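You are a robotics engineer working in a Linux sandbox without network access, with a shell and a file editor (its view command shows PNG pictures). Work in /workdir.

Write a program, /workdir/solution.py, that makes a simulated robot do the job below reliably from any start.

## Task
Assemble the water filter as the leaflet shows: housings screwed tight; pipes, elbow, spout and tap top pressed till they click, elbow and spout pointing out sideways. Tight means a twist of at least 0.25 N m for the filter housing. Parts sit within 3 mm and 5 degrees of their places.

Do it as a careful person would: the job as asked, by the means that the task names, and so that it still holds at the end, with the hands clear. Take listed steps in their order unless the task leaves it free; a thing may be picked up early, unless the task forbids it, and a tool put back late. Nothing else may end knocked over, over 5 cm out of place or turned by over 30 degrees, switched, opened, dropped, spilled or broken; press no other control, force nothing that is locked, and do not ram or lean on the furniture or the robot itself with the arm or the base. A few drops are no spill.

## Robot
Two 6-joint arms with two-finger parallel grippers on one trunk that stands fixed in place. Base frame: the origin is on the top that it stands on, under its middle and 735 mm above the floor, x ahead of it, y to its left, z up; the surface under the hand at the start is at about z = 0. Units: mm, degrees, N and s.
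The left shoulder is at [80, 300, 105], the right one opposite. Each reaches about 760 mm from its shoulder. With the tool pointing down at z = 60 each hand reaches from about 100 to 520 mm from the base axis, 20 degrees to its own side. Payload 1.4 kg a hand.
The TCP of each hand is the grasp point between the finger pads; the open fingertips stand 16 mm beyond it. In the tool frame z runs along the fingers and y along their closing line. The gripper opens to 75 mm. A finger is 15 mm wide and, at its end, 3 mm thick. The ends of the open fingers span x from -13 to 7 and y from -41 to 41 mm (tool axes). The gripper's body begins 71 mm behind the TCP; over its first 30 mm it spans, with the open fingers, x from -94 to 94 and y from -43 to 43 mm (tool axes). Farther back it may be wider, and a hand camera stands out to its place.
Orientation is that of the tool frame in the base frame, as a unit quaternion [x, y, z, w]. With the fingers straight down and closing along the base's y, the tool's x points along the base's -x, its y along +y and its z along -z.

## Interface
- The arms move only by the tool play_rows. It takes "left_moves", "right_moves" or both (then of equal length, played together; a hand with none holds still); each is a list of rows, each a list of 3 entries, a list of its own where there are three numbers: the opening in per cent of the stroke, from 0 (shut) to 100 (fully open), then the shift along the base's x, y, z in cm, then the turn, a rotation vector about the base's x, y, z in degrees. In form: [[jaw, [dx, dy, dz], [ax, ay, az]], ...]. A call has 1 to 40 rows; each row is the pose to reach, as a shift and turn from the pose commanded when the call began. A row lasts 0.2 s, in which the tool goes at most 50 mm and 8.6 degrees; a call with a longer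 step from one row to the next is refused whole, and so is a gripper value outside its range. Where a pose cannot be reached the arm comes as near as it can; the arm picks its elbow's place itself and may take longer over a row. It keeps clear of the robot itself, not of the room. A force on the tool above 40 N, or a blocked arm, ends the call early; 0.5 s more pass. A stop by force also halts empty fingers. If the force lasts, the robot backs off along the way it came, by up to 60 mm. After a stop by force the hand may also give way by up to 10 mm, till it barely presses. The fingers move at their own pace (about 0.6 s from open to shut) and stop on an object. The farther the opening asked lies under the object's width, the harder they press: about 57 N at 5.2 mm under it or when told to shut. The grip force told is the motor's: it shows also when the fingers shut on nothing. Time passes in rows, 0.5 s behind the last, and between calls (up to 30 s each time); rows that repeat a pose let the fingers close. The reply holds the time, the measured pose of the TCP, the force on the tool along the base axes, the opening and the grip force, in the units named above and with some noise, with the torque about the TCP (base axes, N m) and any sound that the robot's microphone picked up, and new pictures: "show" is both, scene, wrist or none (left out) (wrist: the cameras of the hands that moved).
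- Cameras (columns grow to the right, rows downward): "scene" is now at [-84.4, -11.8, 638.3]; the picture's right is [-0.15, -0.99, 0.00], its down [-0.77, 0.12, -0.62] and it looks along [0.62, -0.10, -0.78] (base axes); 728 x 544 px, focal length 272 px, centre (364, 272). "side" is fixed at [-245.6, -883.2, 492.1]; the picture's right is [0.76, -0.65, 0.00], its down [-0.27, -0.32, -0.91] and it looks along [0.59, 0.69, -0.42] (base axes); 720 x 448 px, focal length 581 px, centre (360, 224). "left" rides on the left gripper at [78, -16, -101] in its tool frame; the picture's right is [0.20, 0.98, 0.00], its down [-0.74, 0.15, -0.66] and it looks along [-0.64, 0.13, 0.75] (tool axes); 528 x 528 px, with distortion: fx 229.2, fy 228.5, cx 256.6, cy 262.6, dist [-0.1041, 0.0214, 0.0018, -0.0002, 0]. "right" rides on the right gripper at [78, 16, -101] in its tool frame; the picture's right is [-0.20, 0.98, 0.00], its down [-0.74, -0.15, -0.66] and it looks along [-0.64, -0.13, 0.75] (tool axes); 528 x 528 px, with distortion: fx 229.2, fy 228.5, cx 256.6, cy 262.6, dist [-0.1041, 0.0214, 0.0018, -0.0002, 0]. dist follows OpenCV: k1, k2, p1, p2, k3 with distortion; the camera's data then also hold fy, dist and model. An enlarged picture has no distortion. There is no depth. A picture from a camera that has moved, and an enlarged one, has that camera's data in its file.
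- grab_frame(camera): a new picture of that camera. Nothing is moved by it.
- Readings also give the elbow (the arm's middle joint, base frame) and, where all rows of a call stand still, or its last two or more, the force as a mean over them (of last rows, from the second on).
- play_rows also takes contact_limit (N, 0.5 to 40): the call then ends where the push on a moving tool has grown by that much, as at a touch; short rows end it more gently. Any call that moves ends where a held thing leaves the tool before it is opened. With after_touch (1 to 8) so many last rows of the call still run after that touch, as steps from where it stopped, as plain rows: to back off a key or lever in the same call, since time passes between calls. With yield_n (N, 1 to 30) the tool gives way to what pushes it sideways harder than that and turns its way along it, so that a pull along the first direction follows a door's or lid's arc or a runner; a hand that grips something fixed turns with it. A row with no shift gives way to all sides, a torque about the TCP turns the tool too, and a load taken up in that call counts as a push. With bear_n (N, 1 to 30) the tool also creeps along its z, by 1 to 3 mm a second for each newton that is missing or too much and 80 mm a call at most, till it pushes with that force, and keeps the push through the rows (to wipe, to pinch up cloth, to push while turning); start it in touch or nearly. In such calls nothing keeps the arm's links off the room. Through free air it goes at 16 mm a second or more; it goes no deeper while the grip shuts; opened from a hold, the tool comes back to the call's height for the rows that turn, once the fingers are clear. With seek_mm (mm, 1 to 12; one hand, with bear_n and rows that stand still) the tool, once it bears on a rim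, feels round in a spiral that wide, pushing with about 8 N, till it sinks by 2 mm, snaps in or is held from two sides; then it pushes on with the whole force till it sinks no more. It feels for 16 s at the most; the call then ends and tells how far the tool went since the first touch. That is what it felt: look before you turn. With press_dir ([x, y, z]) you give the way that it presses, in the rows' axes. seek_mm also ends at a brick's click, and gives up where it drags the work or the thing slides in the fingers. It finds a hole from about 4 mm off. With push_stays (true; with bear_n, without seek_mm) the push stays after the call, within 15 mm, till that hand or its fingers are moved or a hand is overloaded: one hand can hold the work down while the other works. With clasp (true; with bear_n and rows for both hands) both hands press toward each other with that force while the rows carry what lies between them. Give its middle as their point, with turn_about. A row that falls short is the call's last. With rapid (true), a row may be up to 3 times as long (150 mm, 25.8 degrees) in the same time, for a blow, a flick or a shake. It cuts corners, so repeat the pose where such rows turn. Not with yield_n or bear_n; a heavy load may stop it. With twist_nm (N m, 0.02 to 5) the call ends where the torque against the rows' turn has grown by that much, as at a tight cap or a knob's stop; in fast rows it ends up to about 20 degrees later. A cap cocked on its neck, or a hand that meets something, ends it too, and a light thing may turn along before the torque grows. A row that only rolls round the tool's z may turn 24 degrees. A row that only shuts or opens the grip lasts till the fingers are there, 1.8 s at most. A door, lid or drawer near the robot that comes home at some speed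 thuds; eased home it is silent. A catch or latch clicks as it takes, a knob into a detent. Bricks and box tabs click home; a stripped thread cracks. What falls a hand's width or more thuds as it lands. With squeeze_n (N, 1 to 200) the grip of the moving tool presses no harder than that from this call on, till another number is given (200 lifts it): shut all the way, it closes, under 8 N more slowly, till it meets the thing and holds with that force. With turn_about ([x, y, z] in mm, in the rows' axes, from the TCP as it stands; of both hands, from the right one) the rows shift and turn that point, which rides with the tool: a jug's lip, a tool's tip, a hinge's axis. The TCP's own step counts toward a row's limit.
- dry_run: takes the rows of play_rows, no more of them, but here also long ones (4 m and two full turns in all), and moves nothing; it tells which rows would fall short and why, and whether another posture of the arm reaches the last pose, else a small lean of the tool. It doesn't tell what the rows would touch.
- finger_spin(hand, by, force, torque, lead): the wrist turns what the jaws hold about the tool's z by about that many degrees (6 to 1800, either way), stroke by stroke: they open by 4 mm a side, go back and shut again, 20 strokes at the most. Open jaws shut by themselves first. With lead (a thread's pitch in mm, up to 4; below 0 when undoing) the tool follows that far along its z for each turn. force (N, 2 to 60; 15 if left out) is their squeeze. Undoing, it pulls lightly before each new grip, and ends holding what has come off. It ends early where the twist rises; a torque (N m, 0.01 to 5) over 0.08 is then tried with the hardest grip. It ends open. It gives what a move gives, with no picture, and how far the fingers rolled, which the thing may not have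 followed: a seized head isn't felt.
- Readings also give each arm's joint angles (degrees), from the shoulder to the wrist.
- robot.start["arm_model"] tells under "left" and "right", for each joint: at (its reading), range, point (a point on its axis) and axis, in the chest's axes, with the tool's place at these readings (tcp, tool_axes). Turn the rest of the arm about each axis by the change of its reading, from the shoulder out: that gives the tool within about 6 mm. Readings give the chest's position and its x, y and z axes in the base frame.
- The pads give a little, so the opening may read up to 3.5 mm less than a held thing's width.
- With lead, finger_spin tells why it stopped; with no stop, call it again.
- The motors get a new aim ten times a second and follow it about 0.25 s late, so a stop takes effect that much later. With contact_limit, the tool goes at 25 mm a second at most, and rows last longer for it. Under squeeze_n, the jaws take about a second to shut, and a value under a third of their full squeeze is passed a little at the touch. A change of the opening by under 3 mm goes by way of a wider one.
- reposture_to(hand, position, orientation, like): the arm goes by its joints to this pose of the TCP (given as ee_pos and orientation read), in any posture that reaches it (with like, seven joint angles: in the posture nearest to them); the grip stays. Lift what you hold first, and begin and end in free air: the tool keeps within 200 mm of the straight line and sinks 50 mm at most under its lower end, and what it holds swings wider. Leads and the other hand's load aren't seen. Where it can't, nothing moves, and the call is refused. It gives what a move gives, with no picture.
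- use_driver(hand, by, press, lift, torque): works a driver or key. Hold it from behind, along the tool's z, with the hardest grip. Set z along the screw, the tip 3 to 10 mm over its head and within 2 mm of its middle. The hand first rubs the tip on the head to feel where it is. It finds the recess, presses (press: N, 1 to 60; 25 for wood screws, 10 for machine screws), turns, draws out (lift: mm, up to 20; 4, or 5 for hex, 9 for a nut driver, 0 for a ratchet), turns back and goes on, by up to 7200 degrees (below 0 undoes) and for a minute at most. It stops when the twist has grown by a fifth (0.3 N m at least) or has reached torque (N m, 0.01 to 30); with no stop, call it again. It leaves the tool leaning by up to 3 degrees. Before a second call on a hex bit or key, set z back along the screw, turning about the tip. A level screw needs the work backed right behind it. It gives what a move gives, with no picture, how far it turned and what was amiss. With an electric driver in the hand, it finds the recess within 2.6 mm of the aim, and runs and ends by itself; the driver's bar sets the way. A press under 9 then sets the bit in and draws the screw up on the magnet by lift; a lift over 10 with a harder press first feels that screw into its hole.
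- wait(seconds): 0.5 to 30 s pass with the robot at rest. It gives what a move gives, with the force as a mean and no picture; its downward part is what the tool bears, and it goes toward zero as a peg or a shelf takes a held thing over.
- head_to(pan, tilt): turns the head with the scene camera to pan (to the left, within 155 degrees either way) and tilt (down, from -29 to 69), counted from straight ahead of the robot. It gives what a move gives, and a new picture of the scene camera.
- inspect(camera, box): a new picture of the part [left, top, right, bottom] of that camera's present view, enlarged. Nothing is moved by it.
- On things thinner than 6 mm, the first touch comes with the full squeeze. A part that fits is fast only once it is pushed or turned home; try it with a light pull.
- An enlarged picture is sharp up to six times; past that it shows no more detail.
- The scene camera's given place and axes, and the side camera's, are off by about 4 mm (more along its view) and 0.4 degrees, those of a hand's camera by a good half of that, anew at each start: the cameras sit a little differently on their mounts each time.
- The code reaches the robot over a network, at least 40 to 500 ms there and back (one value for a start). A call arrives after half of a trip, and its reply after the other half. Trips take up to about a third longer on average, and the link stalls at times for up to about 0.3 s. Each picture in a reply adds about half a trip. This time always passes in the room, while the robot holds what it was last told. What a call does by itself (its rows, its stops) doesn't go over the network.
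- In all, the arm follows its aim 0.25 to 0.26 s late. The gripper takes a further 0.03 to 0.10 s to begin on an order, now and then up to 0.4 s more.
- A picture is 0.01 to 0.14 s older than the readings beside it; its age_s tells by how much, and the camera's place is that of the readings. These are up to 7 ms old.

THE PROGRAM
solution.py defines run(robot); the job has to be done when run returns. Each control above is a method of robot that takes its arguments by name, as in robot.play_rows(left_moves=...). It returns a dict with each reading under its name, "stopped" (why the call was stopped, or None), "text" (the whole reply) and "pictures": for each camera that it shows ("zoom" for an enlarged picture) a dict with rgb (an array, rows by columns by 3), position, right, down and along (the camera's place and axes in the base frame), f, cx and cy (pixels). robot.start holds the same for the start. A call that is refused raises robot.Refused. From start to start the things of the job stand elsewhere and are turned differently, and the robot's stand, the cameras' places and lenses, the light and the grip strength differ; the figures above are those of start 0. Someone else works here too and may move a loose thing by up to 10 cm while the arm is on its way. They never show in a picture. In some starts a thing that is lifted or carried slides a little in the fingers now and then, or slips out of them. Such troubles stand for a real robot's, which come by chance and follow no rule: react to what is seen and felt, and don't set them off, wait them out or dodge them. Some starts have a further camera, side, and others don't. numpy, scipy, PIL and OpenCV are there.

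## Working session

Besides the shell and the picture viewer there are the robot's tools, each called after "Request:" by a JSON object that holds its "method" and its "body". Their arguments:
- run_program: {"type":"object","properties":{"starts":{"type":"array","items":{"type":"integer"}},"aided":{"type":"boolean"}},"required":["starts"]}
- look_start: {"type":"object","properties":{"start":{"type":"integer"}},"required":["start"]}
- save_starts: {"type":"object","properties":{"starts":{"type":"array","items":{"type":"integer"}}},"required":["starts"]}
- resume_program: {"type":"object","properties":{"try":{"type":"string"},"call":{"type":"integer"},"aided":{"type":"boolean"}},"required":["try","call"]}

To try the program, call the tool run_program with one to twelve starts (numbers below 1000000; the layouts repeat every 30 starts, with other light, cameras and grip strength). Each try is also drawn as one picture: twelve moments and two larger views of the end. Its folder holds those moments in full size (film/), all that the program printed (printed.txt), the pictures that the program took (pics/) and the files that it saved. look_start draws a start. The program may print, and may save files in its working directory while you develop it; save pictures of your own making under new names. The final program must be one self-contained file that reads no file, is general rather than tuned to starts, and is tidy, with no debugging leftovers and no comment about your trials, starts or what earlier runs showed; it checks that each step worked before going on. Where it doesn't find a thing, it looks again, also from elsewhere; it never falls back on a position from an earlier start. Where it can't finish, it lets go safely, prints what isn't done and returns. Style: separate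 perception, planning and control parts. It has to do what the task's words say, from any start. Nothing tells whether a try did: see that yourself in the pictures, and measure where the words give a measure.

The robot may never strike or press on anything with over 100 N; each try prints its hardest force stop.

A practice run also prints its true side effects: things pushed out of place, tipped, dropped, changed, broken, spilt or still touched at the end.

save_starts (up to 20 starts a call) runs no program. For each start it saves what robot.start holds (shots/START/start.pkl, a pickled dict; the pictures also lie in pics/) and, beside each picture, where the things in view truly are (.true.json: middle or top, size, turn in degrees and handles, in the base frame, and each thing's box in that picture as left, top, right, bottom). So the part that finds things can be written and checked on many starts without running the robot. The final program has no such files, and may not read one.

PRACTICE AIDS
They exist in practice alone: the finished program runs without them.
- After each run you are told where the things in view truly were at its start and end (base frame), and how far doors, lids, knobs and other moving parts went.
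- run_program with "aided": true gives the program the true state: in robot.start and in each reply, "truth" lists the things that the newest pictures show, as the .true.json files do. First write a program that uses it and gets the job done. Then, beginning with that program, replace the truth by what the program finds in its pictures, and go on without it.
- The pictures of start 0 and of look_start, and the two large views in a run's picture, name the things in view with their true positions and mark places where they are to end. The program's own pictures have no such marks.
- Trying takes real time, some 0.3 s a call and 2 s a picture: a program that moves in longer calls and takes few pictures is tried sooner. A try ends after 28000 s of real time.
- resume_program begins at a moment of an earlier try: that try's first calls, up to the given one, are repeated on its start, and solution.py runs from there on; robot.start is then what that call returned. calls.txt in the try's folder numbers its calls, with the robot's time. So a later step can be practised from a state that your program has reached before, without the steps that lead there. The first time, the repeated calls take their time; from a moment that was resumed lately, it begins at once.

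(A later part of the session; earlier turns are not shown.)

```bash
cd /workdir && cat src/s40_finding.py
```

```text
from s30_vision import *  #DEV

# ======================================================================================
# PERCEPTION, HIGH LEVEL: the model of the table, and finding things in pictures.
# ======================================================================================

FAINT = 0.68
# How far a sighting is in doubt: clear, faint and not yet looked at from close by, or faint even from there.
CLEAR, UNCHECKED, UNCLEAR = range(3)


class Part:
    """One part: loose, held, or in a place on the base. T is its pose in the robot's frame.
    finished: nothing is left to do to it. wound: by how much it has been screwed on. misses: failed tries to take it."""

    def __init__(self, kind, T, doubt=CLEAR):
        self.kind, self.T, self.doubt, self.place, self.held = kind, T, doubt, None, False
        self.finished, self.wound, self.misses = False, 0.0, 0

    @property
    def middle(self):
        return apply(self.T, self.kind.shape.middle)

    def solid(self):
        return self.kind.body.moved(self.T)

    def screen(self):
        return self.kind.shape.opaque.moved(self.T)


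class World:
    """What is known of the things on the table. holders: the pose of the board as a hand last saw its holders.
    refuted: (kind, point) of sightings that a close look did not bear out. shunned: tool poses that gave trouble."""

    def __init__(self, board):
        self.board, self.holders, self.base, self.parts = board, board, None, []
        self.refuted, self.shunned = [], []
        self.fixed = [TABLE_BLOCK] + ROBOT_SOLIDS + [solid.moved(board) for solid in BOARD_SOLIDS]
        self.floors = [TABLE_BLOCK, self.fixed[1 + len(ROBOT_SOLIDS)]]
        self.fittings = ROBOT_SOLIDS + [solid.moved(board) for solid in BOARD_SOLIDS[1:-2]]

    def set_base(self, T):
        self.base = T
        for part in self.parts:
            if part.place is not None:
                part.T = T @ part.place

    def standing(self, without=()):
        return [part for part in self.parts if not part.held and part not in without]

    def loose(self, kind=None, doubt=UNCLEAR):
        return [part for part in self.standing() if part.place is None and kind in (None, part.kind) and part.doubt <= doubt]

    def refute(self, part):
        self.parts.remove(part)
        self.refuted.append((part.kind, part.middle))

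    def touching(self, part):
        """The loose parts that lie against a part."""
        skin = apply(part.T, part.kind.hull)
        return [near for near in self.loose() if near is not part and near.solid().distance(skin).min() < 5.0]

    def burdens(self, part):
        """The loose parts that would be lifted along with a part."""
        swept = apply(part.T, part.kind.hull) + np.arange(0.0, 45.0, 3.0)[:, None, None] * EZ
        others = [near for near in self.loose() if near is not part and norm(near.middle - part.middle) < 200.0]
        gaps = [near.solid().distance(swept.reshape(-1, 3)).reshape(len(swept), -1).min(1) for near in others]
        return [near for near, gap in zip(others, gaps) if gap.min() < min(gap[0] - 1.0, -2.0)]

    def base_solids(self):
        return [] if self.base is None else [BASE_BLOCK.moved(self.base), BASE.rods.moved(self.base)]

    def obstacles(self, without=()):
        return Obstacles(self.fixed + self.base_solids() + [part.solid() for part in self.standing(without)])

    def screens(self, without=(), base=True):
        """The solids that can hide something."""
        solids = [part.screen() for part in self.standing(without)]
        return solids + self.fittings[-5:] + (self.base_solids() if base else [])

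    def familiar(self, without=()):
        """The solids whose edges are accounted for."""
        return (self.fittings + [BOARD_RIM.moved(self.board), BASE_RIM.moved(self.base), BASE.rods.moved(self.base)]
                + [part.solid() for part in self.standing(without) if part.doubt == CLEAR])

    def floor(self, points):
        """The height of the table or of the board under points."""
        low, high = BOARD_BLOCK.bounds()
        local = points[..., :2] - self.board[:2, 3]
        return BOARD_TOP * ((local > low[:2]) & (local < high[:2])).all(-1)

    def over_base(self, points):
        return (np.abs(apply(inverse(self.base), points)[..., :2]) < BASE_BLOCK.bounds()[1][:2]).all(-1)

    def fixture(self, on_base):
        return self.base if on_base else self.holders

    def fixture_screens(self, on_base):
        return self.screens(base=False) if on_base else [part.screen() for part in self.standing()] + self.base_solids()

    def sockets(self, kind):
        return ([self.base @ socket for socket in BASE_SOCKETS.get(kind, [])]
                + [self.holders @ socket for socket in BOARD_SOCKETS.get(kind, [])])

    def socket_under(self, part):
        """The pose of a loose part that stands in a socket, turned as it is; None if it does not."""
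        for socket in self.sockets(part.kind):
            local = inverse(socket) @ part.T
            if norm(local[:3, 3] * (1.0, 1.0, 0.5)) < 7.0 and local[2, 2] > 0.9:
                return socket @ turn(2, math.atan2(local[1, 0] - local[0, 1], local[0, 0] + local[1, 1]))

    def intruders(self, kind, place):
        """The loose parts in the room that a part needs on its way down into a place."""
        column = np.concatenate([apply(lifted(place, rise * EZ), kind.hull) for rise in (0.0, kind.hover / 2, kind.hover)])
        return [part for part in self.loose() if part.solid().distance(column).min() < 1.0]

    def settled(self, part):
        """The pose in which a part comes to rest when it is let go in a socket or just over the table."""
        socketed, T = self.socket_under(part), part.kind.levelled(part.T)
        if socketed is not None:
            return socketed
        return lifted(T, (self.floor(part.middle) - apply(T, part.kind.corners)[:, 2].min()) * EZ)

    def on_table(self, points, margin=0.0):
        local = points[..., :2] - self.board[:2, 3]
        return (points[..., 0] > 20.0) & (local[..., 0] < 370.0) & (np.abs(local[..., 1]) < TABLE_HALF_WIDTH - margin)


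def from_above(view, height, low, high, step):
    """The colours of a level plane as a map (rows along x), and where on it each cell lies."""
    x, y = np.meshgrid(np.arange(low[0], high[0], step), np.arange(low[1], high[1], step), indexing="ij")
    cells = np.stack([x, y, np.full_like(x, height)], -1)
    return sample(view.colours(), view.project(cells)), cells


def rough_board(view):
    """The board is the tan rectangle on the grey table."""
    colours, cells = from_above(view, BOARD_TOP, (60, -1000), (700, 1000), 4.0)
    tan = np.log((colours[..., 0] + 5) / (colours[..., 2] + 5))
    tan = np.where(np.abs(tan) > 0.55, 0.0, tan).astype(np.float32)
    low, high = BOARD_BLOCK.bounds()
    rim, depth, width = 10, 70, round((high[1] - low[1]) / 4)
    pattern = np.full((rim + depth, width + 2 * rim), -1.0, np.float32)
    pattern[rim:, rim:-rim] = 0.0
    pattern[rim:, rim:-rim] = -pattern.sum() / (depth * width)
    match = cv2.filter2D(tan, -1, pattern, anchor=(0, 0))[:-rim - depth, :-width - 2 * rim]
    row, column = np.unravel_index(match.argmax(), match.shape)
    return pose(position=cells[row + rim, column + rim] - (low[0] + 2, low[1] + 2, 0))


def white_balance(view, board):
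    """The leaflet's paper tells the colour of the light."""
    across, up = np.meshgrid(np.linspace(-430, -30, 40), np.linspace(0.05, 0.6, 12))
    paper = np.stack([177 + 153 * up, across, 264 * up], -1).reshape(1, -1, 3)
    colours = sample(view.colours(), view.project(apply(board, paper[0]))[None])[0]
    white = np.median(colours[colours.sum(1) >= np.median(colours.sum(1))], 0)
    return np.clip(white / white[1], 0.85, 1.15)


def measure_board(views, rough):
    """Fits the board, which is level and square to the robot. Returns its pose and the correction of the camera."""
    seen, _ = fit_pose(rough, lambda T: [Outline(v, BOARD, T) for v in views], rough, information(12.0, 0.6),
                       widths=(14.0, 9.0, 6.0, 3.0, 1.5, 1.0))
    eye = pose(position=views[0].eye)
    board = eye @ pose(seen[:3, :3].T) @ inverse(eye) @ seen
    board[2, 3] = BOARD_TOP
    return board, board @ inverse(seen)


def quality(outlines, slack=1.5):
    """The share of outlines that lies on edges, and the evidence (mm of edge) that this gives."""
    found, length = sum(outline.tally(slack) for outline in outlines) + np.array([0.0, 1e-6])
    return found / length, found - 0.3 * length


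def base_guesses(view, world):
    """Likely poses of the base, a white slab with dark necks, in a view of the whole table."""
    step, size = 4.0, 101
    top = world.board[:3, 3] + (0, 0, BASE_HEIGHT)
    colours, cells = from_above(view, top[2], top[:2] - (400, 700), top[:2] + (370, 700), step)
    white = np.log(colours.min(-1) + 10) + np.log(0.6 + 0.4 * tint_likeness(colours, NEUTRAL))
    flat = cells.reshape(-1, 3)
    unseen = view.covered(world.fittings[:6]).astype(np.float32)
    unseen = (sample(unseen, view.project(cells)) > 0) | ~world.on_table(flat).reshape(white.shape)
    white = np.where(unseen, np.median(white[~unseen]), white).astype(np.float32)
    grid = np.stack(np.meshgrid(*[(np.arange(size) - size // 2) * step] * 2, indexing="ij"), -1)
    guesses = []
    for yaw in np.arange(0, 360, 5) * DEG:
        local = grid @ turn(2, yaw)[:2, :2]
        border = (np.abs(local) - (165, 70)).max(-1)
        necks = np.min([norm(local - xy) for xy in NECKS], 0) < 22
        light, dark = (border < -3) & ~necks, (border > 8) & (border < 28)
        pattern = light / light.sum() - 0.6 * dark / dark.sum() - 0.4 * necks / necks.sum()
        match = cv2.filter2D(white, -1, pattern.astype(np.float32), borderType=cv2.BORDER_REPLICATE)
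        guesses.append((match.max(), pose(position=flat[match.argmax()]) @ turn(2, yaw)))
    guesses.sort(key=lambda guess: -guess[0])
    chosen = []
    for _, T in guesses:
        if all(norm(difference(T, C) * (1, 1, 1, 150, 150, 150)) > 35 for C in chosen):
            chosen.append(T)
    return chosen[:4] + [chosen[0] @ turn(2, math.pi)]


def fit_base(views, world, T, firmness, widths):
    screens = world.screens(base=False)
    outlines_at = lambda T: [Outline(view, BASE, T, screens) for view in views]
    T, gained = fit_pose(T, outlines_at, T, firmness, widths)
    return T, gained, quality(outlines_at(T))


def find_base(wide, views, world):
    """The pose of the base, or None."""
    firmness, halves = information((15.0, 15.0, 2.0), (1.2, 1.2, 5.0)), [view.halved() for view in views]
    fits = [fit_base(halves, world, T, firmness, (8.0, 5.0, 3.0, 1.5)) for T in base_guesses(wide, world)]
    T, _, (share, _) = fit_base(views, world, max(fits, key=lambda fit: fit[2][1])[0], firmness, (3.0, 1.5, 1.0))
    return T if share > 0.4 else None


@functools.lru_cache(maxsize=None)
def attitudes(kind):
    """The ways in which a loose part may be turned about its middle, closely enough for a search:
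    the number of the rest or lean, the rotation, and the height of the middle."""
    shape, chosen = search_shape(kind), []
    count = 4 * int(np.clip(round(shape.reach / 6), 3, 15))
    for group, rest in enumerate(kind.rests[:1] if kind is SPOUT else kind.rests + kind.leans):
        for T in turn(2, np.arange(count) * 2 * math.pi / count) @ rest @ pose(position=-shape.middle):
            if all(kind.apart(T, C)[1] > 1.2 * math.pi / count for g, C, _ in chosen if g == group):
                chosen.append((group, T, -apply(T, shape.skin)[:, 2].min()))
    return chosen


def search_shape(kind):
    return SPOUT_STEM if kind is SPOUT else kind.shape


def search_maps(view, kind, known):
    """The view's edges as far as they could be those of the part."""
    maps = view.edge_maps(2)
    if kind.colour in VIVID:
        width = 2 * round((9.0 if kind is PIPE else 1.0) / view.table_scale()) + 5
        likeness = np.where(known, 0.0, view.tint(kind.colour)).astype(np.float32)
        maps = (maps * (0.2 + 0.8 * cv2.dilate(likeness, np.ones((width, width), np.uint8)))).astype(np.uint8)
    return np.where(known, np.uint8(70), maps)


def standing_at(view, world, attitude, pixel):
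    """The pose of a part that has its middle at a pixel and stands on the base, the board or the table."""
    _, T, height = attitude
    high = view.on_plane(pixel, height + world.base[2, 3])[0]
    if world.over_base(high):
        return lifted(T, high)
    return lifted(T, view.on_plane(pixel, height + world.floor(view.on_plane(pixel, height + BOARD_TOP)[0]))[0])


def likely_spots(view, kind, world, known, region, count):
    """Where the part's outline fits the view's edges best: scores and points. known and region are masks."""
    shape, maps = search_shape(kind), search_maps(view, kind, known)
    width, span = (max(3, round(min(shape.reach, most) / view.table_scale())) for most in (32.0, 52.0))
    density = lambda mask, half=width: cv2.blur((mask & ~known).astype(np.float32), (2 * half + 1,) * 2)
    if kind.colour in VIVID:
        region = region & (density(view.tint(kind.colour) > 0.5, span) > 0.03)
    else:
        region = region & (density(maps.max(0) > 110) > 0.1) & (density(view.tint(kind.colour) > 0.5) > 0.2)
    stride = 2 if shape.reach < 40 else 3
    pixels = np.argwhere(region[::stride, ::stride])[:, ::-1] * stride
    cells = (pixels // 122) @ (1, 100)
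    scores, choices, ways = np.zeros(len(pixels)), np.zeros(len(pixels), int), attitudes(kind)
    for name in np.unique(cells):
        members = np.nonzero(cells == name)[0]
        centre = pixels[members].mean(0).round()
        for k, way in enumerate(ways):
            outline = Outline(view, shape, standing_at(view, world, way, centre), None, max(3.5, shape.reach / 10))
            found = outline.search(pixels[members] - centre, maps)
            choices[members[found > scores[members]]] = k
            scores[members] = np.maximum(scores[members], found)
    spots = []
    while len(spots) < count and len(scores) and scores.max() > 0.3:
        k = scores.argmax()
        spots.append((scores[k], apply(standing_at(view, world, ways[choices[k]], pixels[k]), shape.middle)))
        scores[norm(pixels - pixels[k]) < 0.5 * width + 2] = 0.0
    return spots


def clearance(ground, points):
    """The least gap between points and the ground, given that the picture may put them a little aside."""
    aside = 5.0 * np.r_[np.zeros((1, 3)), circle(np.eye(3), 4) @ turn(2, 45 * DEG)[:3, :3]]
    return ground.gaps(points + aside[:, None], far=2.0).min(1).max()


def come_to_rest(skin, T, eye, ground):
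    """A thing, given by points of its skin, moved along the line of sight to the lowest place that is clear of the ground."""
    skin = apply(T, skin)
    ray = eye - skin.mean(0)
    ray = ray / max(ray[2], 0.2 * norm(ray))
    levels = (np.array([0.0, BOARD_TOP]) - skin[:, 2].min()) / ray[2]
    rise, rises = levels[1], levels[0] + np.arange(0.0, 62.0, 2.0)
    for lot in (rises[:12], rises[12:]):
        gaps = ground.gaps(skin + lot[:, None, None] * ray, far=2.0).min(1)
        if gaps.max() > -1.2:
            k = np.argmax(gaps > -1.2)
            rise = lot[k] - gaps[k]
            break
    lower = (level for level in levels if level < rise - 3.0 and clearance(ground, skin + level * ray) > -1.5)
    return lifted(T, ray * next(lower, rise))


def best_views(views, point, reach, count):
    """The views that have a point farthest inside them."""
    room = [min(view.project(point).min(), (view.size - view.project(point)).min()) * view.pixel_size(point)
            - 200.0 * view.hidden(point[None])[0] for view in views]
    return [views[k] for k in np.argsort(room)[::-1][:count] if room[k] > -0.5 * reach - 200.0]


class Resting:
    """Fits a kind of part, as it rests among the things of the world, to a view. A fit is its pose, the share of
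    its outline seen, and the evidence. without: known parts that may be this very part."""

    def __init__(self, view, kind, world, without=()):
        self.view, self.kind = view, kind
        self.ground, self.screens = world.obstacles(without), world.screens(without)
        self.familiar = view.covered(world.familiar(without), int(np.clip(2.0 / view.table_scale(), 2, 8)))

    def novelty(self, outline):
        """The share of the edges under an outline that no known thing accounts for."""
        found = outline.support() * outline.lengths()
        x, y = np.round(outline.pixels).astype(int).T
        return found[~self.familiar[y, x]].sum() / (found.sum() + 1e-6)

    def shows_colour(self, T):
        """Whether the part's own colour, if it has a vivid one, shows where it is thought to lie."""
        region = self.view.covered([self.kind.body.moved(T)], 4) & ~self.familiar
        return self.kind.colour in VIVID and (self.view.tint(self.kind.colour)[region] > 0.5).sum() > 0.08 * region.sum() + 30

    def steadiness(self, T):
        """Less than 1 for a spout whose hook would stand free in the air."""
        return np.interp(self.ground.gaps(apply(T, SPOUT.hull[SPOUT.hull[:, 0] > 40.0])).min(), (9.0, 20.0), (1.0, 0.75))

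    def fit(self, T, tilt, widths=((3.0, 2.0), (1.5, 1.0)), shape=None):
        """The fit from a rough pose, which may be tilted by about so many degrees."""
        view, kind, shape = self.view, self.kind, shape or self.kind.shape
        centred = pose(position=shape.middle)
        outlines_at = lambda M: [Outline(view, shape, M @ inverse(centred), self.screens)]
        expected = T
        for stage in widths:
            skin = shape.skin[::3] if kind is SPOUT else shape.skin[np.argsort(shape.skin @ T[2, :3])[:300]]
            M = come_to_rest(skin, T, view.eye, self.ground) @ centred
            firmness = information((8.0, 8.0, 1.5), 1.0, frame_along(view.eye - M[:3, 3]))
            firmness[3:, 3:] = information(1.0, (tilt, tilt, 15.0))[3:, 3:]
            T = fit_pose(M, outlines_at, pose(expected[:3, :3], M[:3, 3]), firmness, stage)[0] @ inverse(centred)
        outline, = outlines_at(T @ centred)
        share, evidence = quality([outline])
        sunk = clearance(self.ground, apply(T, shape.skin[::3] if kind is SPOUT else kind.hull))
        trust = (np.interp(outline.share, (0.0, 0.3, 0.55), (0.0, 0.75, 1.0)) * ramp(sunk, -7.0, -3.0)
                 * np.interp(self.novelty(outline), (0.25, 0.6), (0.6, 1.0)))
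        if kind is TRIM:
            # Seen edge-on it is a colourless rectangle, which any straight lines pass for.
            trust *= ramp(abs(T[:3, 2] @ unit(view.eye - T[:3, 3])), 0.15, 0.4)
        if shape is SPOUT.shape:
            # Its stem alone is just two straight lines: both ends have to show.
            found = outline.support() * outline.lengths()
            trust *= np.interp(min(found[outline.local[:, 2] < 53.0].sum(), found[outline.local[:, 0] > 8.0].sum()), (12, 40), (0.55, 1))
            trust *= self.steadiness(T)
        return T, share * trust, min(evidence, evidence * trust)

    def levelled(self, fit):
        """A fit in which the part lies flat, unless the one given is clearly better."""
        flat = self.kind.levelled(fit[0])
        if self.kind.apart(flat, fit[0])[1] > 22 * DEG:
            return fit
        T, share, evidence = self.fit(flat, 0.3)
        return (T, max(share, fit[1]), max(evidence, fit[2])) if share > 0.9 * fit[1] else fit

    def socketed(self, socket, turns=np.arange(0, 360, 12), firmness=information(1.0, (2.0, 2.0, 20.0))):
        """The fit of a part that stands in a socket, with a little play, and is turned by about one of some angles."""
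        view, shape, maps = self.view, self.kind.shape, self.view.edge_maps(3)
        outlines_at = lambda T: [Outline(view, shape, T, self.screens)]
        shifts = np.array(list(itertools.product(range(-6, 7, 2), repeat=2)))
        starts = sorted(socket @ turn(2, turns * DEG), key=lambda T: -outlines_at(T)[0].search(shifts, maps).max())
        poses = [fit_pose(T, outlines_at, T, firmness, (6.0, 4.0, 2.5, 1.5, 1.0))[0] for T in starts[:4]]
        return max(((T, *quality(outlines_at(T))) for T in poses), key=lambda fit: fit[2])

    def with_hook(self, T):
        """With the spout's stem found, tries its hook all the way round. For each way the stem is swung toward
        the camera, which hardly shows, till the hook is just clear of the ground, and a little farther."""
        view, collar, foot = self.view, apply(T, 30.0 * EZ), SPOUT.hull[SPOUT.hull[:, 2] < 50.0]
        axis = unit(np.cross(T[:3, 2], view.eye - collar))
        stems = [small_moves(np.r_[0, 0, 0, angle * axis], collar) @ T for angle in np.arange(-32.0, 61.0, 4.0)]
        stems = np.array([come_to_rest(foot, stem, view.eye, self.ground) for stem in stems])
        tried = []
        for rolls in turn(2, np.arange(0, 360, 10) * DEG).reshape(-1, 3, 4, 4):
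            poses = []
            for roll in rolls:
                gaps = self.ground.gaps(apply(stems @ roll, SPOUT.hull), far=2.0).min(1)
                clear, nearly = (gaps > -3.5).argmax(), (gaps > -10.0).argmax()
                poses += [stems[k] @ roll for k in {nearly, clear, clear + 2} if k < len(stems) and gaps[k] > -10.0]
            tried += sorted(((self.hook_score(C), C) for C in poses), key=lambda entry: -entry[0])[:2]
        tried.sort(key=lambda entry: -entry[0])
        fits = [self.fit(C, 8.0, ((6.0, 3.0), (2.0, 1.2))) for _, C in tried[:10]]
        return max(fits, key=lambda fit: fit[2], default=(T, 0.0, 0.0))

    def hook_score(self, T):
        outline = Outline(self.view, SPOUT.shape, T, self.screens)
        shifts = np.array(list(itertools.product(range(-6, 7, 2), repeat=2)))
        return outline.search(shifts, self.view.edge_maps(3)).max() * self.steadiness(T) * (0.7 + 0.3 * outline.share)


def coarsened(view, scale):
    """The view halved until a pixel on the table is about so many millimetres wide."""
    while view.table_scale() < scale:
        view = view.halved()
    return view


class Finder:
    """Looks for parts in a set of views, and on top of the base only if told to."""

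    def __init__(self, views, world, on_base=False):
        self.views, self.world, self.on_base = views, world, bool(on_base)
        self.small = [coarsened(view, 0.9) for view in views]

    def spots(self, kind, count, known, near):
        found = []
        for view in self.small:
            grid = np.stack(np.meshgrid(*(np.arange(0, n, 4) for n in view.size)), -1)
            region = self.world.on_table(view.on_plane(grid, 25.0))
            if near is not None:
                region &= norm(np.cross(view.rays(grid), near[0] - view.eye)) < near[1]
            region = np.kron(region.reshape(grid.shape[:2]), np.ones((4, 4), bool))[:view.size[1], :view.size[0]]
            if region.any():
                found += likely_spots(view, kind, self.world, view.covered(known + view.screens, 1), region, count)
        chosen = []
        for _, point in sorted(found, key=lambda spot: -spot[0]):
            if all(norm(np.cross(unit(point - self.views[0].eye), point - c)) > 9.0 for c in chosen):
                chosen.append(point)
        return chosen[:count]

    def identify(self, resting, point, known):
        """The best fit of a part round a point."""
        view, kind, shape = resting.view, resting.kind, search_shape(resting.kind)
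        maps = view.made(("search", kind.name), lambda: search_maps(view, kind, view.covered(known, 0)))
        span = np.arange(-5, 6) * max(1, round(1.3 / view.pixel_size(point)))
        shifts, centre, best = np.array(list(itertools.product(span, span))), view.project(point), {}
        for way in attitudes(kind):
            outline = Outline(view, shape, standing_at(view, self.world, way, centre), None, max(4.0, shape.reach / 7))
            found = outline.search(shifts, maps)
            best.setdefault(way[0], []).append((found.max(), centre + shifts[found.argmax()], way))
        ranked = [sorted(group, key=lambda entry: -entry[0]) for group in best.values()]
        tried = sorted((entry for group in ranked for entry in group[:2]), key=lambda entry: -entry[0])
        fits = []
        for score, pixel, way in tried[:4] + [entry for entry in tried[4:] if entry[2][0] == 0][:1]:
            if score >= 0.7 * tried[0][0]:
                T, stable = standing_at(view, self.world, way, pixel), way[0] < len(kind.rests)
                T, share, evidence = resting.fit(T, 4.0 if stable else 12.0, shape=shape)
                fits.append((T, share, evidence - (0.0 if stable else 4.0 + 0.08 * abs(evidence))))
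        fit = max(fits, key=lambda fit: fit[2])
        if kind is SPOUT and fit[1] > 0.22:
            fit = resting.with_hook(fit[0])
        return resting.levelled(fit) if fit[1] > 0.25 else fit

    def candidates(self, kind, count, near=None, without=()):
        """Fits of a part, best first. near: (point, radius) narrows the search."""
        world = self.world
        known = world.fittings + world.base_solids()[self.on_base:] + [part.screen() for part in world.standing(without)]
        rims = [BOARD_RIM.moved(world.board), BASE_RIM.moved(world.base)] * (kind.colour not in VIVID)
        resting = functools.lru_cache(maxsize=None)(lambda view: Resting(view, kind, world, without))
        fits = [self.identify(resting(view), point, known) for point in self.spots(kind, count, known + rims, near)
                for view in best_views(self.views, point, search_shape(kind).reach, 1)]
        fits += [resting(view).socketed(socket) for socket in world.sockets(kind)
                 if near is None or norm(apply(socket, kind.shape.middle) - near[0]) < near[1] + kind.shape.reach
                 for view in best_views(self.views, apply(socket, kind.shape.middle), 0.0, 1)]
        for view in self.views:
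            view.release("search")
        return sorted((fit for fit in fits if fit[1] > FAINT * kind.sure), key=lambda fit: -fit[2])

    def add(self, kind, wanted, doubt, near):
        """Enters up to so many further parts of a kind into the world. Clear ones oust those in doubt."""
        world = self.world
        weaker = [part for part in world.loose() if part.doubt > doubt == CLEAR]
        for T, share, _ in self.candidates(kind, 3 + 3 * wanted, near, weaker):
            part = Part(kind, T, CLEAR if share > kind.sure else UNCHECKED)
            refuted = sum(k is kind and norm(point - part.middle) < max(15.0, 0.6 * kind.shape.reach) for k, point in world.refuted)
            ousted = [known for known in world.standing() if coincide(part, known)]
            if wanted and part.doubt <= doubt and refuted <= (part.doubt == CLEAR) and all(known in weaker for known in ousted):
                part.share = share  #DEV
                world.parts = [known for known in world.parts if known not in ousted] + [part]
                wanted -= 1
        if not wanted and doubt == CLEAR:
            world.parts = [part for part in world.parts if part.kind is not kind or part not in weaker]

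    def add_missing(self, near=None):
        """Clear sightings go first, so that a poor match of one kind cannot take the place of another."""
        for doubt in (CLEAR, UNCHECKED):
            for kind, wanted in missing_parts(self.world, doubt).items():
                self.add(kind, wanted, doubt, near)


def coincide(part, known):
    """Whether a part would take up the room of another."""
    if part.kind is known.kind and norm(part.middle - known.middle) < 0.7 * min(part.kind.shape.reach, 40.0):
        return True
    return (known.solid().distance(apply(part.T, part.kind.hull)) < -0.5).mean() > 0.12


def missing_parts(world, doubt=UNCLEAR):
    """How many parts of each kind are not accounted for with at most some doubt, the most telling kinds first."""
    counts = {kind: sum(k is kind for k, _ in STEPS) - sum(part.kind is kind and part.doubt <= doubt for part in world.parts)
              for kind in (HOUSING, RESIN, RING, ELBOW, PIPE, TAP, SEDIMENT, CARBON, SPOUT, TRIM, GUIDE)}
    return {kind: count for kind, count in counts.items() if count > 0}
```

```bash
cd /workdir && cat src/s25_catalogue.py
```

```text
from s20_shapes import *  #DEV

# ======================================================================================
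# CATALOGUE: the parts, the base, the work board and the robot's own body.
# A part's frame has its origin at the bottom and z up, as it stands once it is fitted.
# ======================================================================================


def tipped(*degrees, axis=0):
    return [turn(axis, angle * DEG) for angle in degrees]


class Kind:
    """A sort of part.
    grips: (a, b, half width, closing direction or None for any) lines along which it may be pinched.
    rests: the ways it lies on a flat top. shaky: for each, what it costs to leave it so.
    leans: further ways to look for it.
    entry: how far it slides into its place. hover: the height above its place from which it is lowered.
    drop: how far above its place it may be let go. finish: what makes it fast. pinned: it enters by a pin.
    play: how far it may lie aside in its place. sure: the share of its outline that a clear sighting shows.
    weight: in newtons, where it is enough to bend the arm."""

    def __init__(self, name, solids, colour, grips, rests, entry, drop, leans=(), twin=None, is_round=True,
                 hover=None, finish=None, body=None, sure=0.55, pinned=False, shaky=None, play=0.8, weight=0.0):
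        self.name, self.shape, self.colour, self.grips, self.weight = name, Shape(solids), colour, grips, weight
        self.rests, self.leans, self.is_round, self.finish, self.sure = rests, list(leans), is_round, finish, sure
        self.entry, self.drop, self.hover, self.pinned = entry, drop, hover or entry + 13.0, pinned
        self.leeway, self.shaky, self.play = 0.0 if finish else drop - 3.0, shaky or [0.0] * len(rests), play
        self.twins = np.array([np.eye(4)] + ([] if twin is None else [twin]))
        self.body = Rods.of(body) if body else self.shape.rods
        self.hull = thinned(self.shape.skin, np.clip(self.shape.reach / 5, 4.0, 10.0))
        self.corners = self.shape.skin[ConvexHull(self.shape.skin).vertices]

    def equals(self, steps):
        """Moves that leave the part looking the same."""
        spins = turn(2, np.arange(steps if self.is_round else 1) * 2 * math.pi / steps)
        return (self.twins[:, None] @ spins).reshape(-1, 4, 4)

    def apart(self, A, B):
        """The distance and the angle between two poses of the part."""
        best = []
        for twin in self.twins:
            C = A @ twin
            angle = angle_between(C[:3, 2], B[:3, 2]) if self.is_round else norm(difference(C, B)[3:])
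            best.append((angle, norm(apply(C, self.shape.middle) - apply(B, self.shape.middle))))
        return min(best)[::-1]

    def levelled(self, T):
        """The pose turned about the part's middle to the nearest way of lying on a flat top."""
        up, ups = T[2, :3], (np.array(self.rests)[:, None] @ self.twins)[..., 2, :3].reshape(-1, 3)
        if self.is_round:
            ups = np.c_[np.outer(norm(ups[:, :2]), unit(up[:2] + 1e-9)), ups[:, 2]]
        nearest = ups[(ups @ up).argmax()]
        rotation = exp_rotation(unit(np.cross(nearest, up)) * angle_between(nearest, up))
        return T @ pose(rotation, self.shape.middle - rotation @ self.shape.middle)


def end_for_end(length):
    return shift(z=length) @ turn(0, math.pi)


def cartridge_kind(name, tint):
    return Kind(name, [rod(0, 100, 18.05, tint, bore=6.1)], tint, [(30, 100, 18.0, None)], tipped(0, 90),
                entry=24.1, drop=3.0, twin=end_for_end(100.0), weight=0.7)


def spout_solids():
    arc = [(31.2 - 31.2 * math.cos(t), 0, 141 + 31.2 * math.sin(t)) for t in np.linspace(0, math.pi, 11)]
    bends = [(0, 0, 53)] + arc + [(62.4, 0, 126)]
    return ([rod(0, 14, 4.7, CHROME, rims=(1, 0)), rod(14, 45.3, 12.1, CHROME), rod(45.3, 53, 12.1, CHROME, 5.2, rims=(0, 0))]
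            + [rod(a, b, 4.65, CHROME, rims=(0, b is bends[-1])) for a, b in zip(bends, bends[1:])])


def pipe_solids():
    solids = [rod((-14.5, 0, 26.4), (14.5, 0, 26.4), 6.0, BLUE, rims=(0, 0))]
    for x in (-20, 20):
        solids += [rod((x, 0, 0), (x, 0, 13.2), 3.85, BLUE, rims=(1, 0)), rod((x, 0, 13.2), (x, 0, 34.5), 6.5, NEUTRAL)]
    return solids


RING = Kind("seal ring", [rod(0, 4.6, 29.5, RED, bore=24.7)], RED, [(0, 4.6, 29.5, None)], tipped(0),
            entry=16.9, drop=9.0, leans=tipped(15, 30, 45, 60, 80), twin=end_for_end(4.6), sure=0.65)
SEDIMENT = cartridge_kind("white sediment cartridge", WHITE)
CARBON = cartridge_kind("black carbon cartridge", BLACK)
RESIN = cartridge_kind("orange resin cartridge", ORANGE)
CARTRIDGES = (SEDIMENT, CARBON, RESIN)
GUIDE = Kind("top guide", [rod(0, 9.5, 5.4, NEUTRAL, rims=(1, 0)), rod(9.5, 19.8, 16.0, NEUTRAL),
                           rod(19.8, 23, 16.0, NEUTRAL, 13.0, rims=(0, 1))], NEUTRAL,
             [(9.5, 19.8, 16.0, None)], tipped(0, 41.5, 90, 180), entry=9.5, drop=5.2, pinned=True, play=2.0)
HOUSING = Kind("housing", [rod(0, 16, 27.6, BLUE, bore=25.4), rod(16, 96.7, 27.2, ANY, rims=(0, 0), clear=True),
                           rod(96.7, 116, 27.4, BLUE), rod(116, 119, 27.4, BLUE, 24.5, rims=(0, 1))], BLUE,
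               [(40, 116, 27.4, None)], tipped(0, 90, 180), entry=13.2, drop=10.2, hover=122.0, finish="screw",
               body=[rod(0, 119, 27.6, BLUE)], sure=0.43, weight=0.7)
PIPE = Kind("link pipe", pipe_solids(), BLUE,
            [((-13, 0, 26.4), (13, 0, 26.4), 6.0, None), (13.2, 34.5, 26.5, EX)]
            + [((x - 3.5, 0, 17.25), (x + 3.5, 0, 17.25), 17.25, EZ) for x in (-20, 20)], tipped(0, 90, 180),
            entry=10.2, drop=5.0, leans=tipped(60, 120), twin=turn(2, math.pi), is_round=False, finish="click",
            sure=0.5, pinned=True, shaky=(25.0, 0.0, 2.0))
ELBOW = Kind("elbow", [rod(0, 0.7, 3.2, GREEN, 3.87, rims=(1, 0)), rod(0.7, 13.9, 3.87, GREEN, rims=(SOFT, 0)),
                       rod(13.9, 36.4, 7.37, GREEN, rims=(1, SOFT)), rod(36.4, 38.0, 7.37, GREEN, 6.1, rims=(0, 1)),
                       rod((5, 0, 29), (25.6, 0, 29), 5.37, GREEN, rims=(0, SOFT)),
                       rod((25.6, 0, 29), (26.5, 0, 29), 5.37, GREEN, 4.5, rims=(0, 1))], GREEN,
             [(13.9, 36.6, 7.4, None), ((9.6, 0, 24.2), (9.6, 0, 33.8), 17.0, EX), (1.0, 11.3, 3.9, EX),
              ((11.3, 0, 29), (25.6, 0, 29), 5.35, EZ), ((-3.6, 0, 19), (3.6, 0, 19), 19.0, EZ)],
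             [turn(0, side * 90 * DEG) @ turn(2, side * -4.4 * DEG) for side in (1, -1)] + tipped(180),
             entry=11.2, drop=5.0, leans=tipped(0, 55, -55) + tipped(-90, axis=1), is_round=False, finish="click",
             pinned=True, shaky=(0.0, 0.0, 6.0),
             body=[rod(0, 13.9, 3.9, GREEN), rod(13.9, 37.7, 7.4, GREEN), rod((5, 0, 29), (26.5, 0, 29), 5.35, GREEN)])
TRIM = Kind("trim ring", [rod(0, 11.5, 20.0, CHROME, bore=10.65)], CHROME, [(0, 11.5, 20.0, None)], tipped(0),
            entry=12.8, drop=6.0, leans=tipped(25, 50), twin=end_for_end(11.5), sure=0.52, play=1.5)
SPOUT = Kind("spout", spout_solids(), CHROME, [(22, 45.3, 12.0, None), (55, 96, 4.7, None)], tipped(93, -93),
             entry=14.0, drop=5.0, is_round=False, finish="click", sure=0.42, pinned=True, weight=0.55)
SPOUT_STEM = Shape(spout_solids()[:4])
TAP = Kind("tap top", [rod(0, 20, 16.0, BLUE, bore=4.0, bores=(1, 0)), rod(20, 22, 16.0, BLUE, 14.0, rims=(0, 1))],
           BLUE, [(0, 20, 16.0, None)], tipped(0, 90, 180), entry=13.9, drop=6.0, leans=tipped(25), finish="click")
POINTERS = (ELBOW, SPOUT)

# The base's frame: origin in the middle of its top, x toward the spout.
NECKS = [(x, 27.0) for x in (-110.0, -25.0, 60.0)]
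SOCKETS = [(x, -44.0) for x in (-140.0, -87.5, -47.5, -2.5, 37.5)]
BASE_HEIGHT = 36.7
BASE_BLOCK = Block.box((-165, -70, -BASE_HEIGHT), (165, 70, 0))


def upright(xy, height, radius, bore=0.0, foot=0.0, tint=NEUTRAL, rims=(1, 1)):
    return rod((*xy, foot), (*xy, height), radius, tint, bore=bore, rims=rims, bores=(0, 1))


def base_shape():
    solids = [upright(xy, 16.9, 23.75, 19.4) for xy in NECKS] + [upright(xy, 24.1, 5.42, rims=(0, 1)) for xy in NECKS]
    solids += [upright(xy, 9.6, 8.43, 4.3) for xy in SOCKETS] + [upright((135, 30), 12.8, 9.9, 5.33)]
    solids += [upright((135, -40), 3.5, 11.0), upright((135, -40), 16.4, 3.6, foot=3.5, tint=ANY, rims=(0, 1))]
    lines = [((-158, s * 69.85, -2.9), (158, s * 69.85, -2.9), s * EY, EZ, NEUTRAL) for s in (1, -1)]
    lines += [((s * 164.7, -63, -2.9), (s * 164.7, 63, -2.9), s * EX, EZ, NEUTRAL) for s in (1, -1)]
    return Shape(solids, lines, [Block.box((-162, -67, -BASE_HEIGHT), (162, 67, -3.5))])


def box_rim(low, high, radius):
    """Rods along the twelve edges of a box."""
    corners = np.array(list(itertools.product(*zip(low, high))), float)
    return Rods.of([rod(a, b, radius, ANY) for a, b in itertools.combinations(corners, 2) if np.sum(a != b) == 1])


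BASE = base_shape()
BASE_RIM = box_rim((-163, -68, 2 - BASE_HEIGHT), (163, 68, -2), 5.0)

# The leaflet's steps in their order: the kind of part and its place on the base.
STEPS = ([(RING, shift(*xy)) for xy in NECKS]
         + [(kind, shift(*xy)) for kind, xy in zip(CARTRIDGES, NECKS)]
         + [(GUIDE, shift(*xy, 90.5)) for xy in NECKS]
         + [(HOUSING, shift(*xy, 3.7)) for xy in NECKS]
         + [(PIPE, shift(x, -44.0, -0.6)) for x in (-67.5, 17.5)]
         + [(ELBOW, shift(-140.0, -44.0, -1.6) @ turn(2, math.pi)), (TRIM, shift(135.0, 30.0)),
            (SPOUT, shift(135.0, 30.0, -1.2)), (TAP, shift(135.0, -40.0, 2.5))])

# Where a part can be stood upright and loose, to be taken anew: on the base, and in the holders of the board.
BASE_SOCKETS = {ELBOW: [shift(-140.0, -44.0, 1.0), shift(135.0, 30.0, -1.1)], SPOUT: [shift(135.0, 30.0, -1.2)]}
SMALL_HOLDERS = [(6.2, -214.9), (6.2, -254.9), (6.2, -299.9), (6.2, -339.9), (8.2, -406.8)]
BOARD_SOCKETS = {ELBOW: [shift(*xy) for xy in SMALL_HOLDERS],
                 PIPE: [shift(6.2, y) @ turn(2, math.pi / 2) for y in (-234.9, -319.9)]}
THREAD_PITCH, THREAD_TURNS = 3.0, 3.0

# The board's frame: origin on its top, x away from the robot. Holders, leaflet and walls are fixed to it.
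BOARD_TOP = 12.0
BOARD_BLOCK = Block.box((-133.5, -449, -60), (371, 449, 0))
LEAFLET_BLOCK = Block([(x, y, z) for y in (-19, -443) for x, z in ((177, 0), (330, 264), (371, 264), (371, 0))])
HOLDERS = [[upright((-78.8, y), 12.3, 11.15, 6.1) for y in (225.1, 310.2, 395.2)],
           [upright(xy, 10.6, 9.9, 4.7) for xy in SMALL_HOLDERS], [upright((96.4, -240.0), 31.5, 17.0, 12.6)]]
SOCKET_HOLDERS = Shape(HOLDERS[1] + HOLDERS[2])
RAILS = [rod((x, y - 31, 4.4), (x, y + 31, 4.4), 3.6, NEUTRAL) for x in (-95.5, -63.0) for y in (-225, -310, -395)]
BOARD = Shape(sum(HOLDERS, []), [((-133.3, -440, -1), (-133.3, 440, -1), -EX, EZ, ANY),
                                 ((371.4, 20, -1), (371.4, 440, -1), EX, EZ, ANY),
                                 ((-120, 449.1, -1), (360, 449.1, -1), EY, EZ, ANY),
                                 ((-120, -449.1, -1), (150, -449.1, -1), -EY, EZ, ANY),
                                 ((177.1, -20, 2), (177.1, -441, 2), -EZ, -EX, NEUTRAL)])
TABLE_HALF_WIDTH = 620.0


def rim_rods(corners, z, radius):
    return [rod((*a, z), (*b, z), radius, ANY) for a, b in zip(corners, corners[1:])]


# The edges of the board and of the table.
BOARD_RIM = Rods.of(rim_rods([(-133, -449), (-133, 449), (371, 449), (371, -449), (-133, -449)], -5.0, 6.0)
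                    + rim_rods([(-250, 622), (371, 622), (371, 449)], -BOARD_TOP, 8.0)
                    + rim_rods([(371, -449), (371, -622), (-250, -622)], -BOARD_TOP, 8.0))
BOARD_SOLIDS = ([BOARD_BLOCK, LEAFLET_BLOCK, Rods.of(RAILS)] + [Rods.of(group) for group in HOLDERS]
                + [Block.box((372, -2000, -500), (900, 2000, 1500)),
                   Block.box((-1500, TABLE_HALF_WIDTH + 5, -500), (900, 2000, 1500))])

# What stands still in the robot's frame: the table, the head's pole and the feet of the arms.
TABLE_BLOCK = Block.box((-2000, -2000, -500), (2000, 2000, 0))
ROBOT_SOLIDS = [Rods.of([rod((0, 0, 0), (0, 0, 40), 58, ANY), rod((0, 0, 0), (-90, 0, 700), 34, ANY)])]
for foot in ARM_FOOT.values():
    ROBOT_SOLIDS += [Block.box(foot + (-38, -105, -5), foot + (42, 105, 8)),
                     Rods.of([rod(foot, foot + (0, 0, 70), 46, ANY)])]

# The hand in the tool frame. A finger by its sections: z, the x of its back edge, its thickness.
FINGER_FRONT, FINGER_TIP, FULL_OPENING = 6.5, 16.0, 75.0
FINGER_SECTIONS = np.array([(16, -8, 3), (8, -13, 4.5), (0, -20, 6), (-10, -29, 8), (-23, -40, 12), (-42, -61, 18),
                            (-53, -96, 23), (-68, -96, 23)], float)


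def finger_back(z):
    return np.interp(-z, -FINGER_SECTIONS[:, 0], FINGER_SECTIONS[:, 1])


def hand_spheres():
    """Rows of x, y, z, radius, the finger that the sphere moves with, and the gap to leave round it."""
    rows = []
    for z in (14.4, 10.5, 5.5, -1.5, -10.5, -22.0, -37.0, -56.0):
        r = np.interp(-z, -FINGER_SECTIONS[:, 0], FINGER_SECTIONS[:, 2]) / 2
        back, front = finger_back(z) + r, FINGER_FRONT - r
        rows += [(x, side * r, z, r, side, np.interp(-z, (-10, 20, 56), (0.7, 2.0, 4.0))) for side in (1, -1)
                 for x in np.linspace(back, front, 2 + int((front - back) / max(5.0, 2.2 * r)))]
    rows += [(x, y, -75, 15, 0, 4) for x in (-80, -56, -32, -9) for y in (-29, 0, 29)]
    rows += [(-44, 0, z, 30, 0, 5) for z in (-105, -135, -165)] + [(-80, 0, -97, 17, 0, 5)]
    rows += [(x, 0, -116 + 0.1 * x, 11, 0, 4) for x in (-5, 15, 35, 55)] + [(78, 0, -104, 22, 0, 4)]
    return np.array(rows, float)


HAND = hand_spheres()
FINGERTIPS = HAND[:, 2] > 0.0
HAND_SAMPLE = (np.arange(len(HAND)) % 3 == 0) | (HAND[:, 2] < -90.0)
# The robot refuses to bring the hand's spheres nearer than this to its own body.
SELF_MARGINS = np.interp(-HAND[:, 2], (-15, 0, 22, 56, 75, 110), (2, 15, 21, 14, 27, 5))
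CAMERA_SIDE = {"left": -16.0, "right": 16.0}
# Spheres that cover the arm: the link that they ride on, x, y, z, radius.
ARM = np.array([(1, 0, 0, z, 46) for z in (130, 195)] + [(1, 0, y, 264, 50) for y in (-28, 28)]
               + [(2, -55, 0, z, 42) for z in (15, 70, 130, 190)]
               + [(2, -60, y, 245, 36) for y in (-18, 18)] + [(3, 0, 0, 40, 36), (3, 0, 0, 74, 36), (3, -55, 0, 74, 34)], float)


def hand_points(hand, opening):
    """The centres of the hand's spheres in the tool frame, for one opening or for several."""
    points = HAND[:, :3] + np.asarray(opening, float)[..., None, None] / 2 * HAND[:, 4:5] * EY
    points[..., 1] += CAMERA_SIDE[hand] * np.clip((HAND[:, 0] + 5) / 83, 0, 1) * (HAND[:, 2] < -100)
    return points


def arm_points(frames):
    return np.stack([apply(frames[int(row[0])], row[1:4]) for row in ARM], -2)


def arm_solid(hand, q):
    """A whole arm as rods; the last one stands for the fingers."""
    f = link_frames(hand, q)
    ends = [((0, 0, 0, 50), (0, 20, 0, 105), 46), ((1, 0, 0, -25), (1, 0, 0, 290), 46), ((2, -55, 0, -20), (2, -60, 0, 270), 42),
            ((3, 0, 0, 0), (3, -15, 0, 100), 46), ((6, -44, 0, -166), (6, -44, 0, -55), 62),
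            ((6, -10, 0, -112), (6, 96, 0, -104), 34), ((6, -12, 0, -60), (6, -4, 0, 16), 52)]
    return Rods.of([rod(apply(f[a[0]], a[1:]), apply(f[b[0]], b[1:]), radius, ANY) for a, b, radius in ends])


@functools.lru_cache(maxsize=64)
def finger_screens(opening):
    """The two fingers as solids that hide things from the hand's camera, a little larger than they are."""
    front = [(x, y, z + 2.0 * (z > 15)) for z, back, thick in FINGER_SECTIONS[:6]
             for x in (back - 2.0, FINGER_FRONT + 1.5) for y in (-0.8, thick + 2.0)]
    rear = [(x, y, z) for x in (-98, FINGER_FRONT + 1.5) for y in (-1, 25) for z in (-48, -70)]
    return [Block((np.array(corners) + (0, opening / 2, 0)) * (1, side, 1)) for side in (1, -1) for corners in (front, rear)]
```

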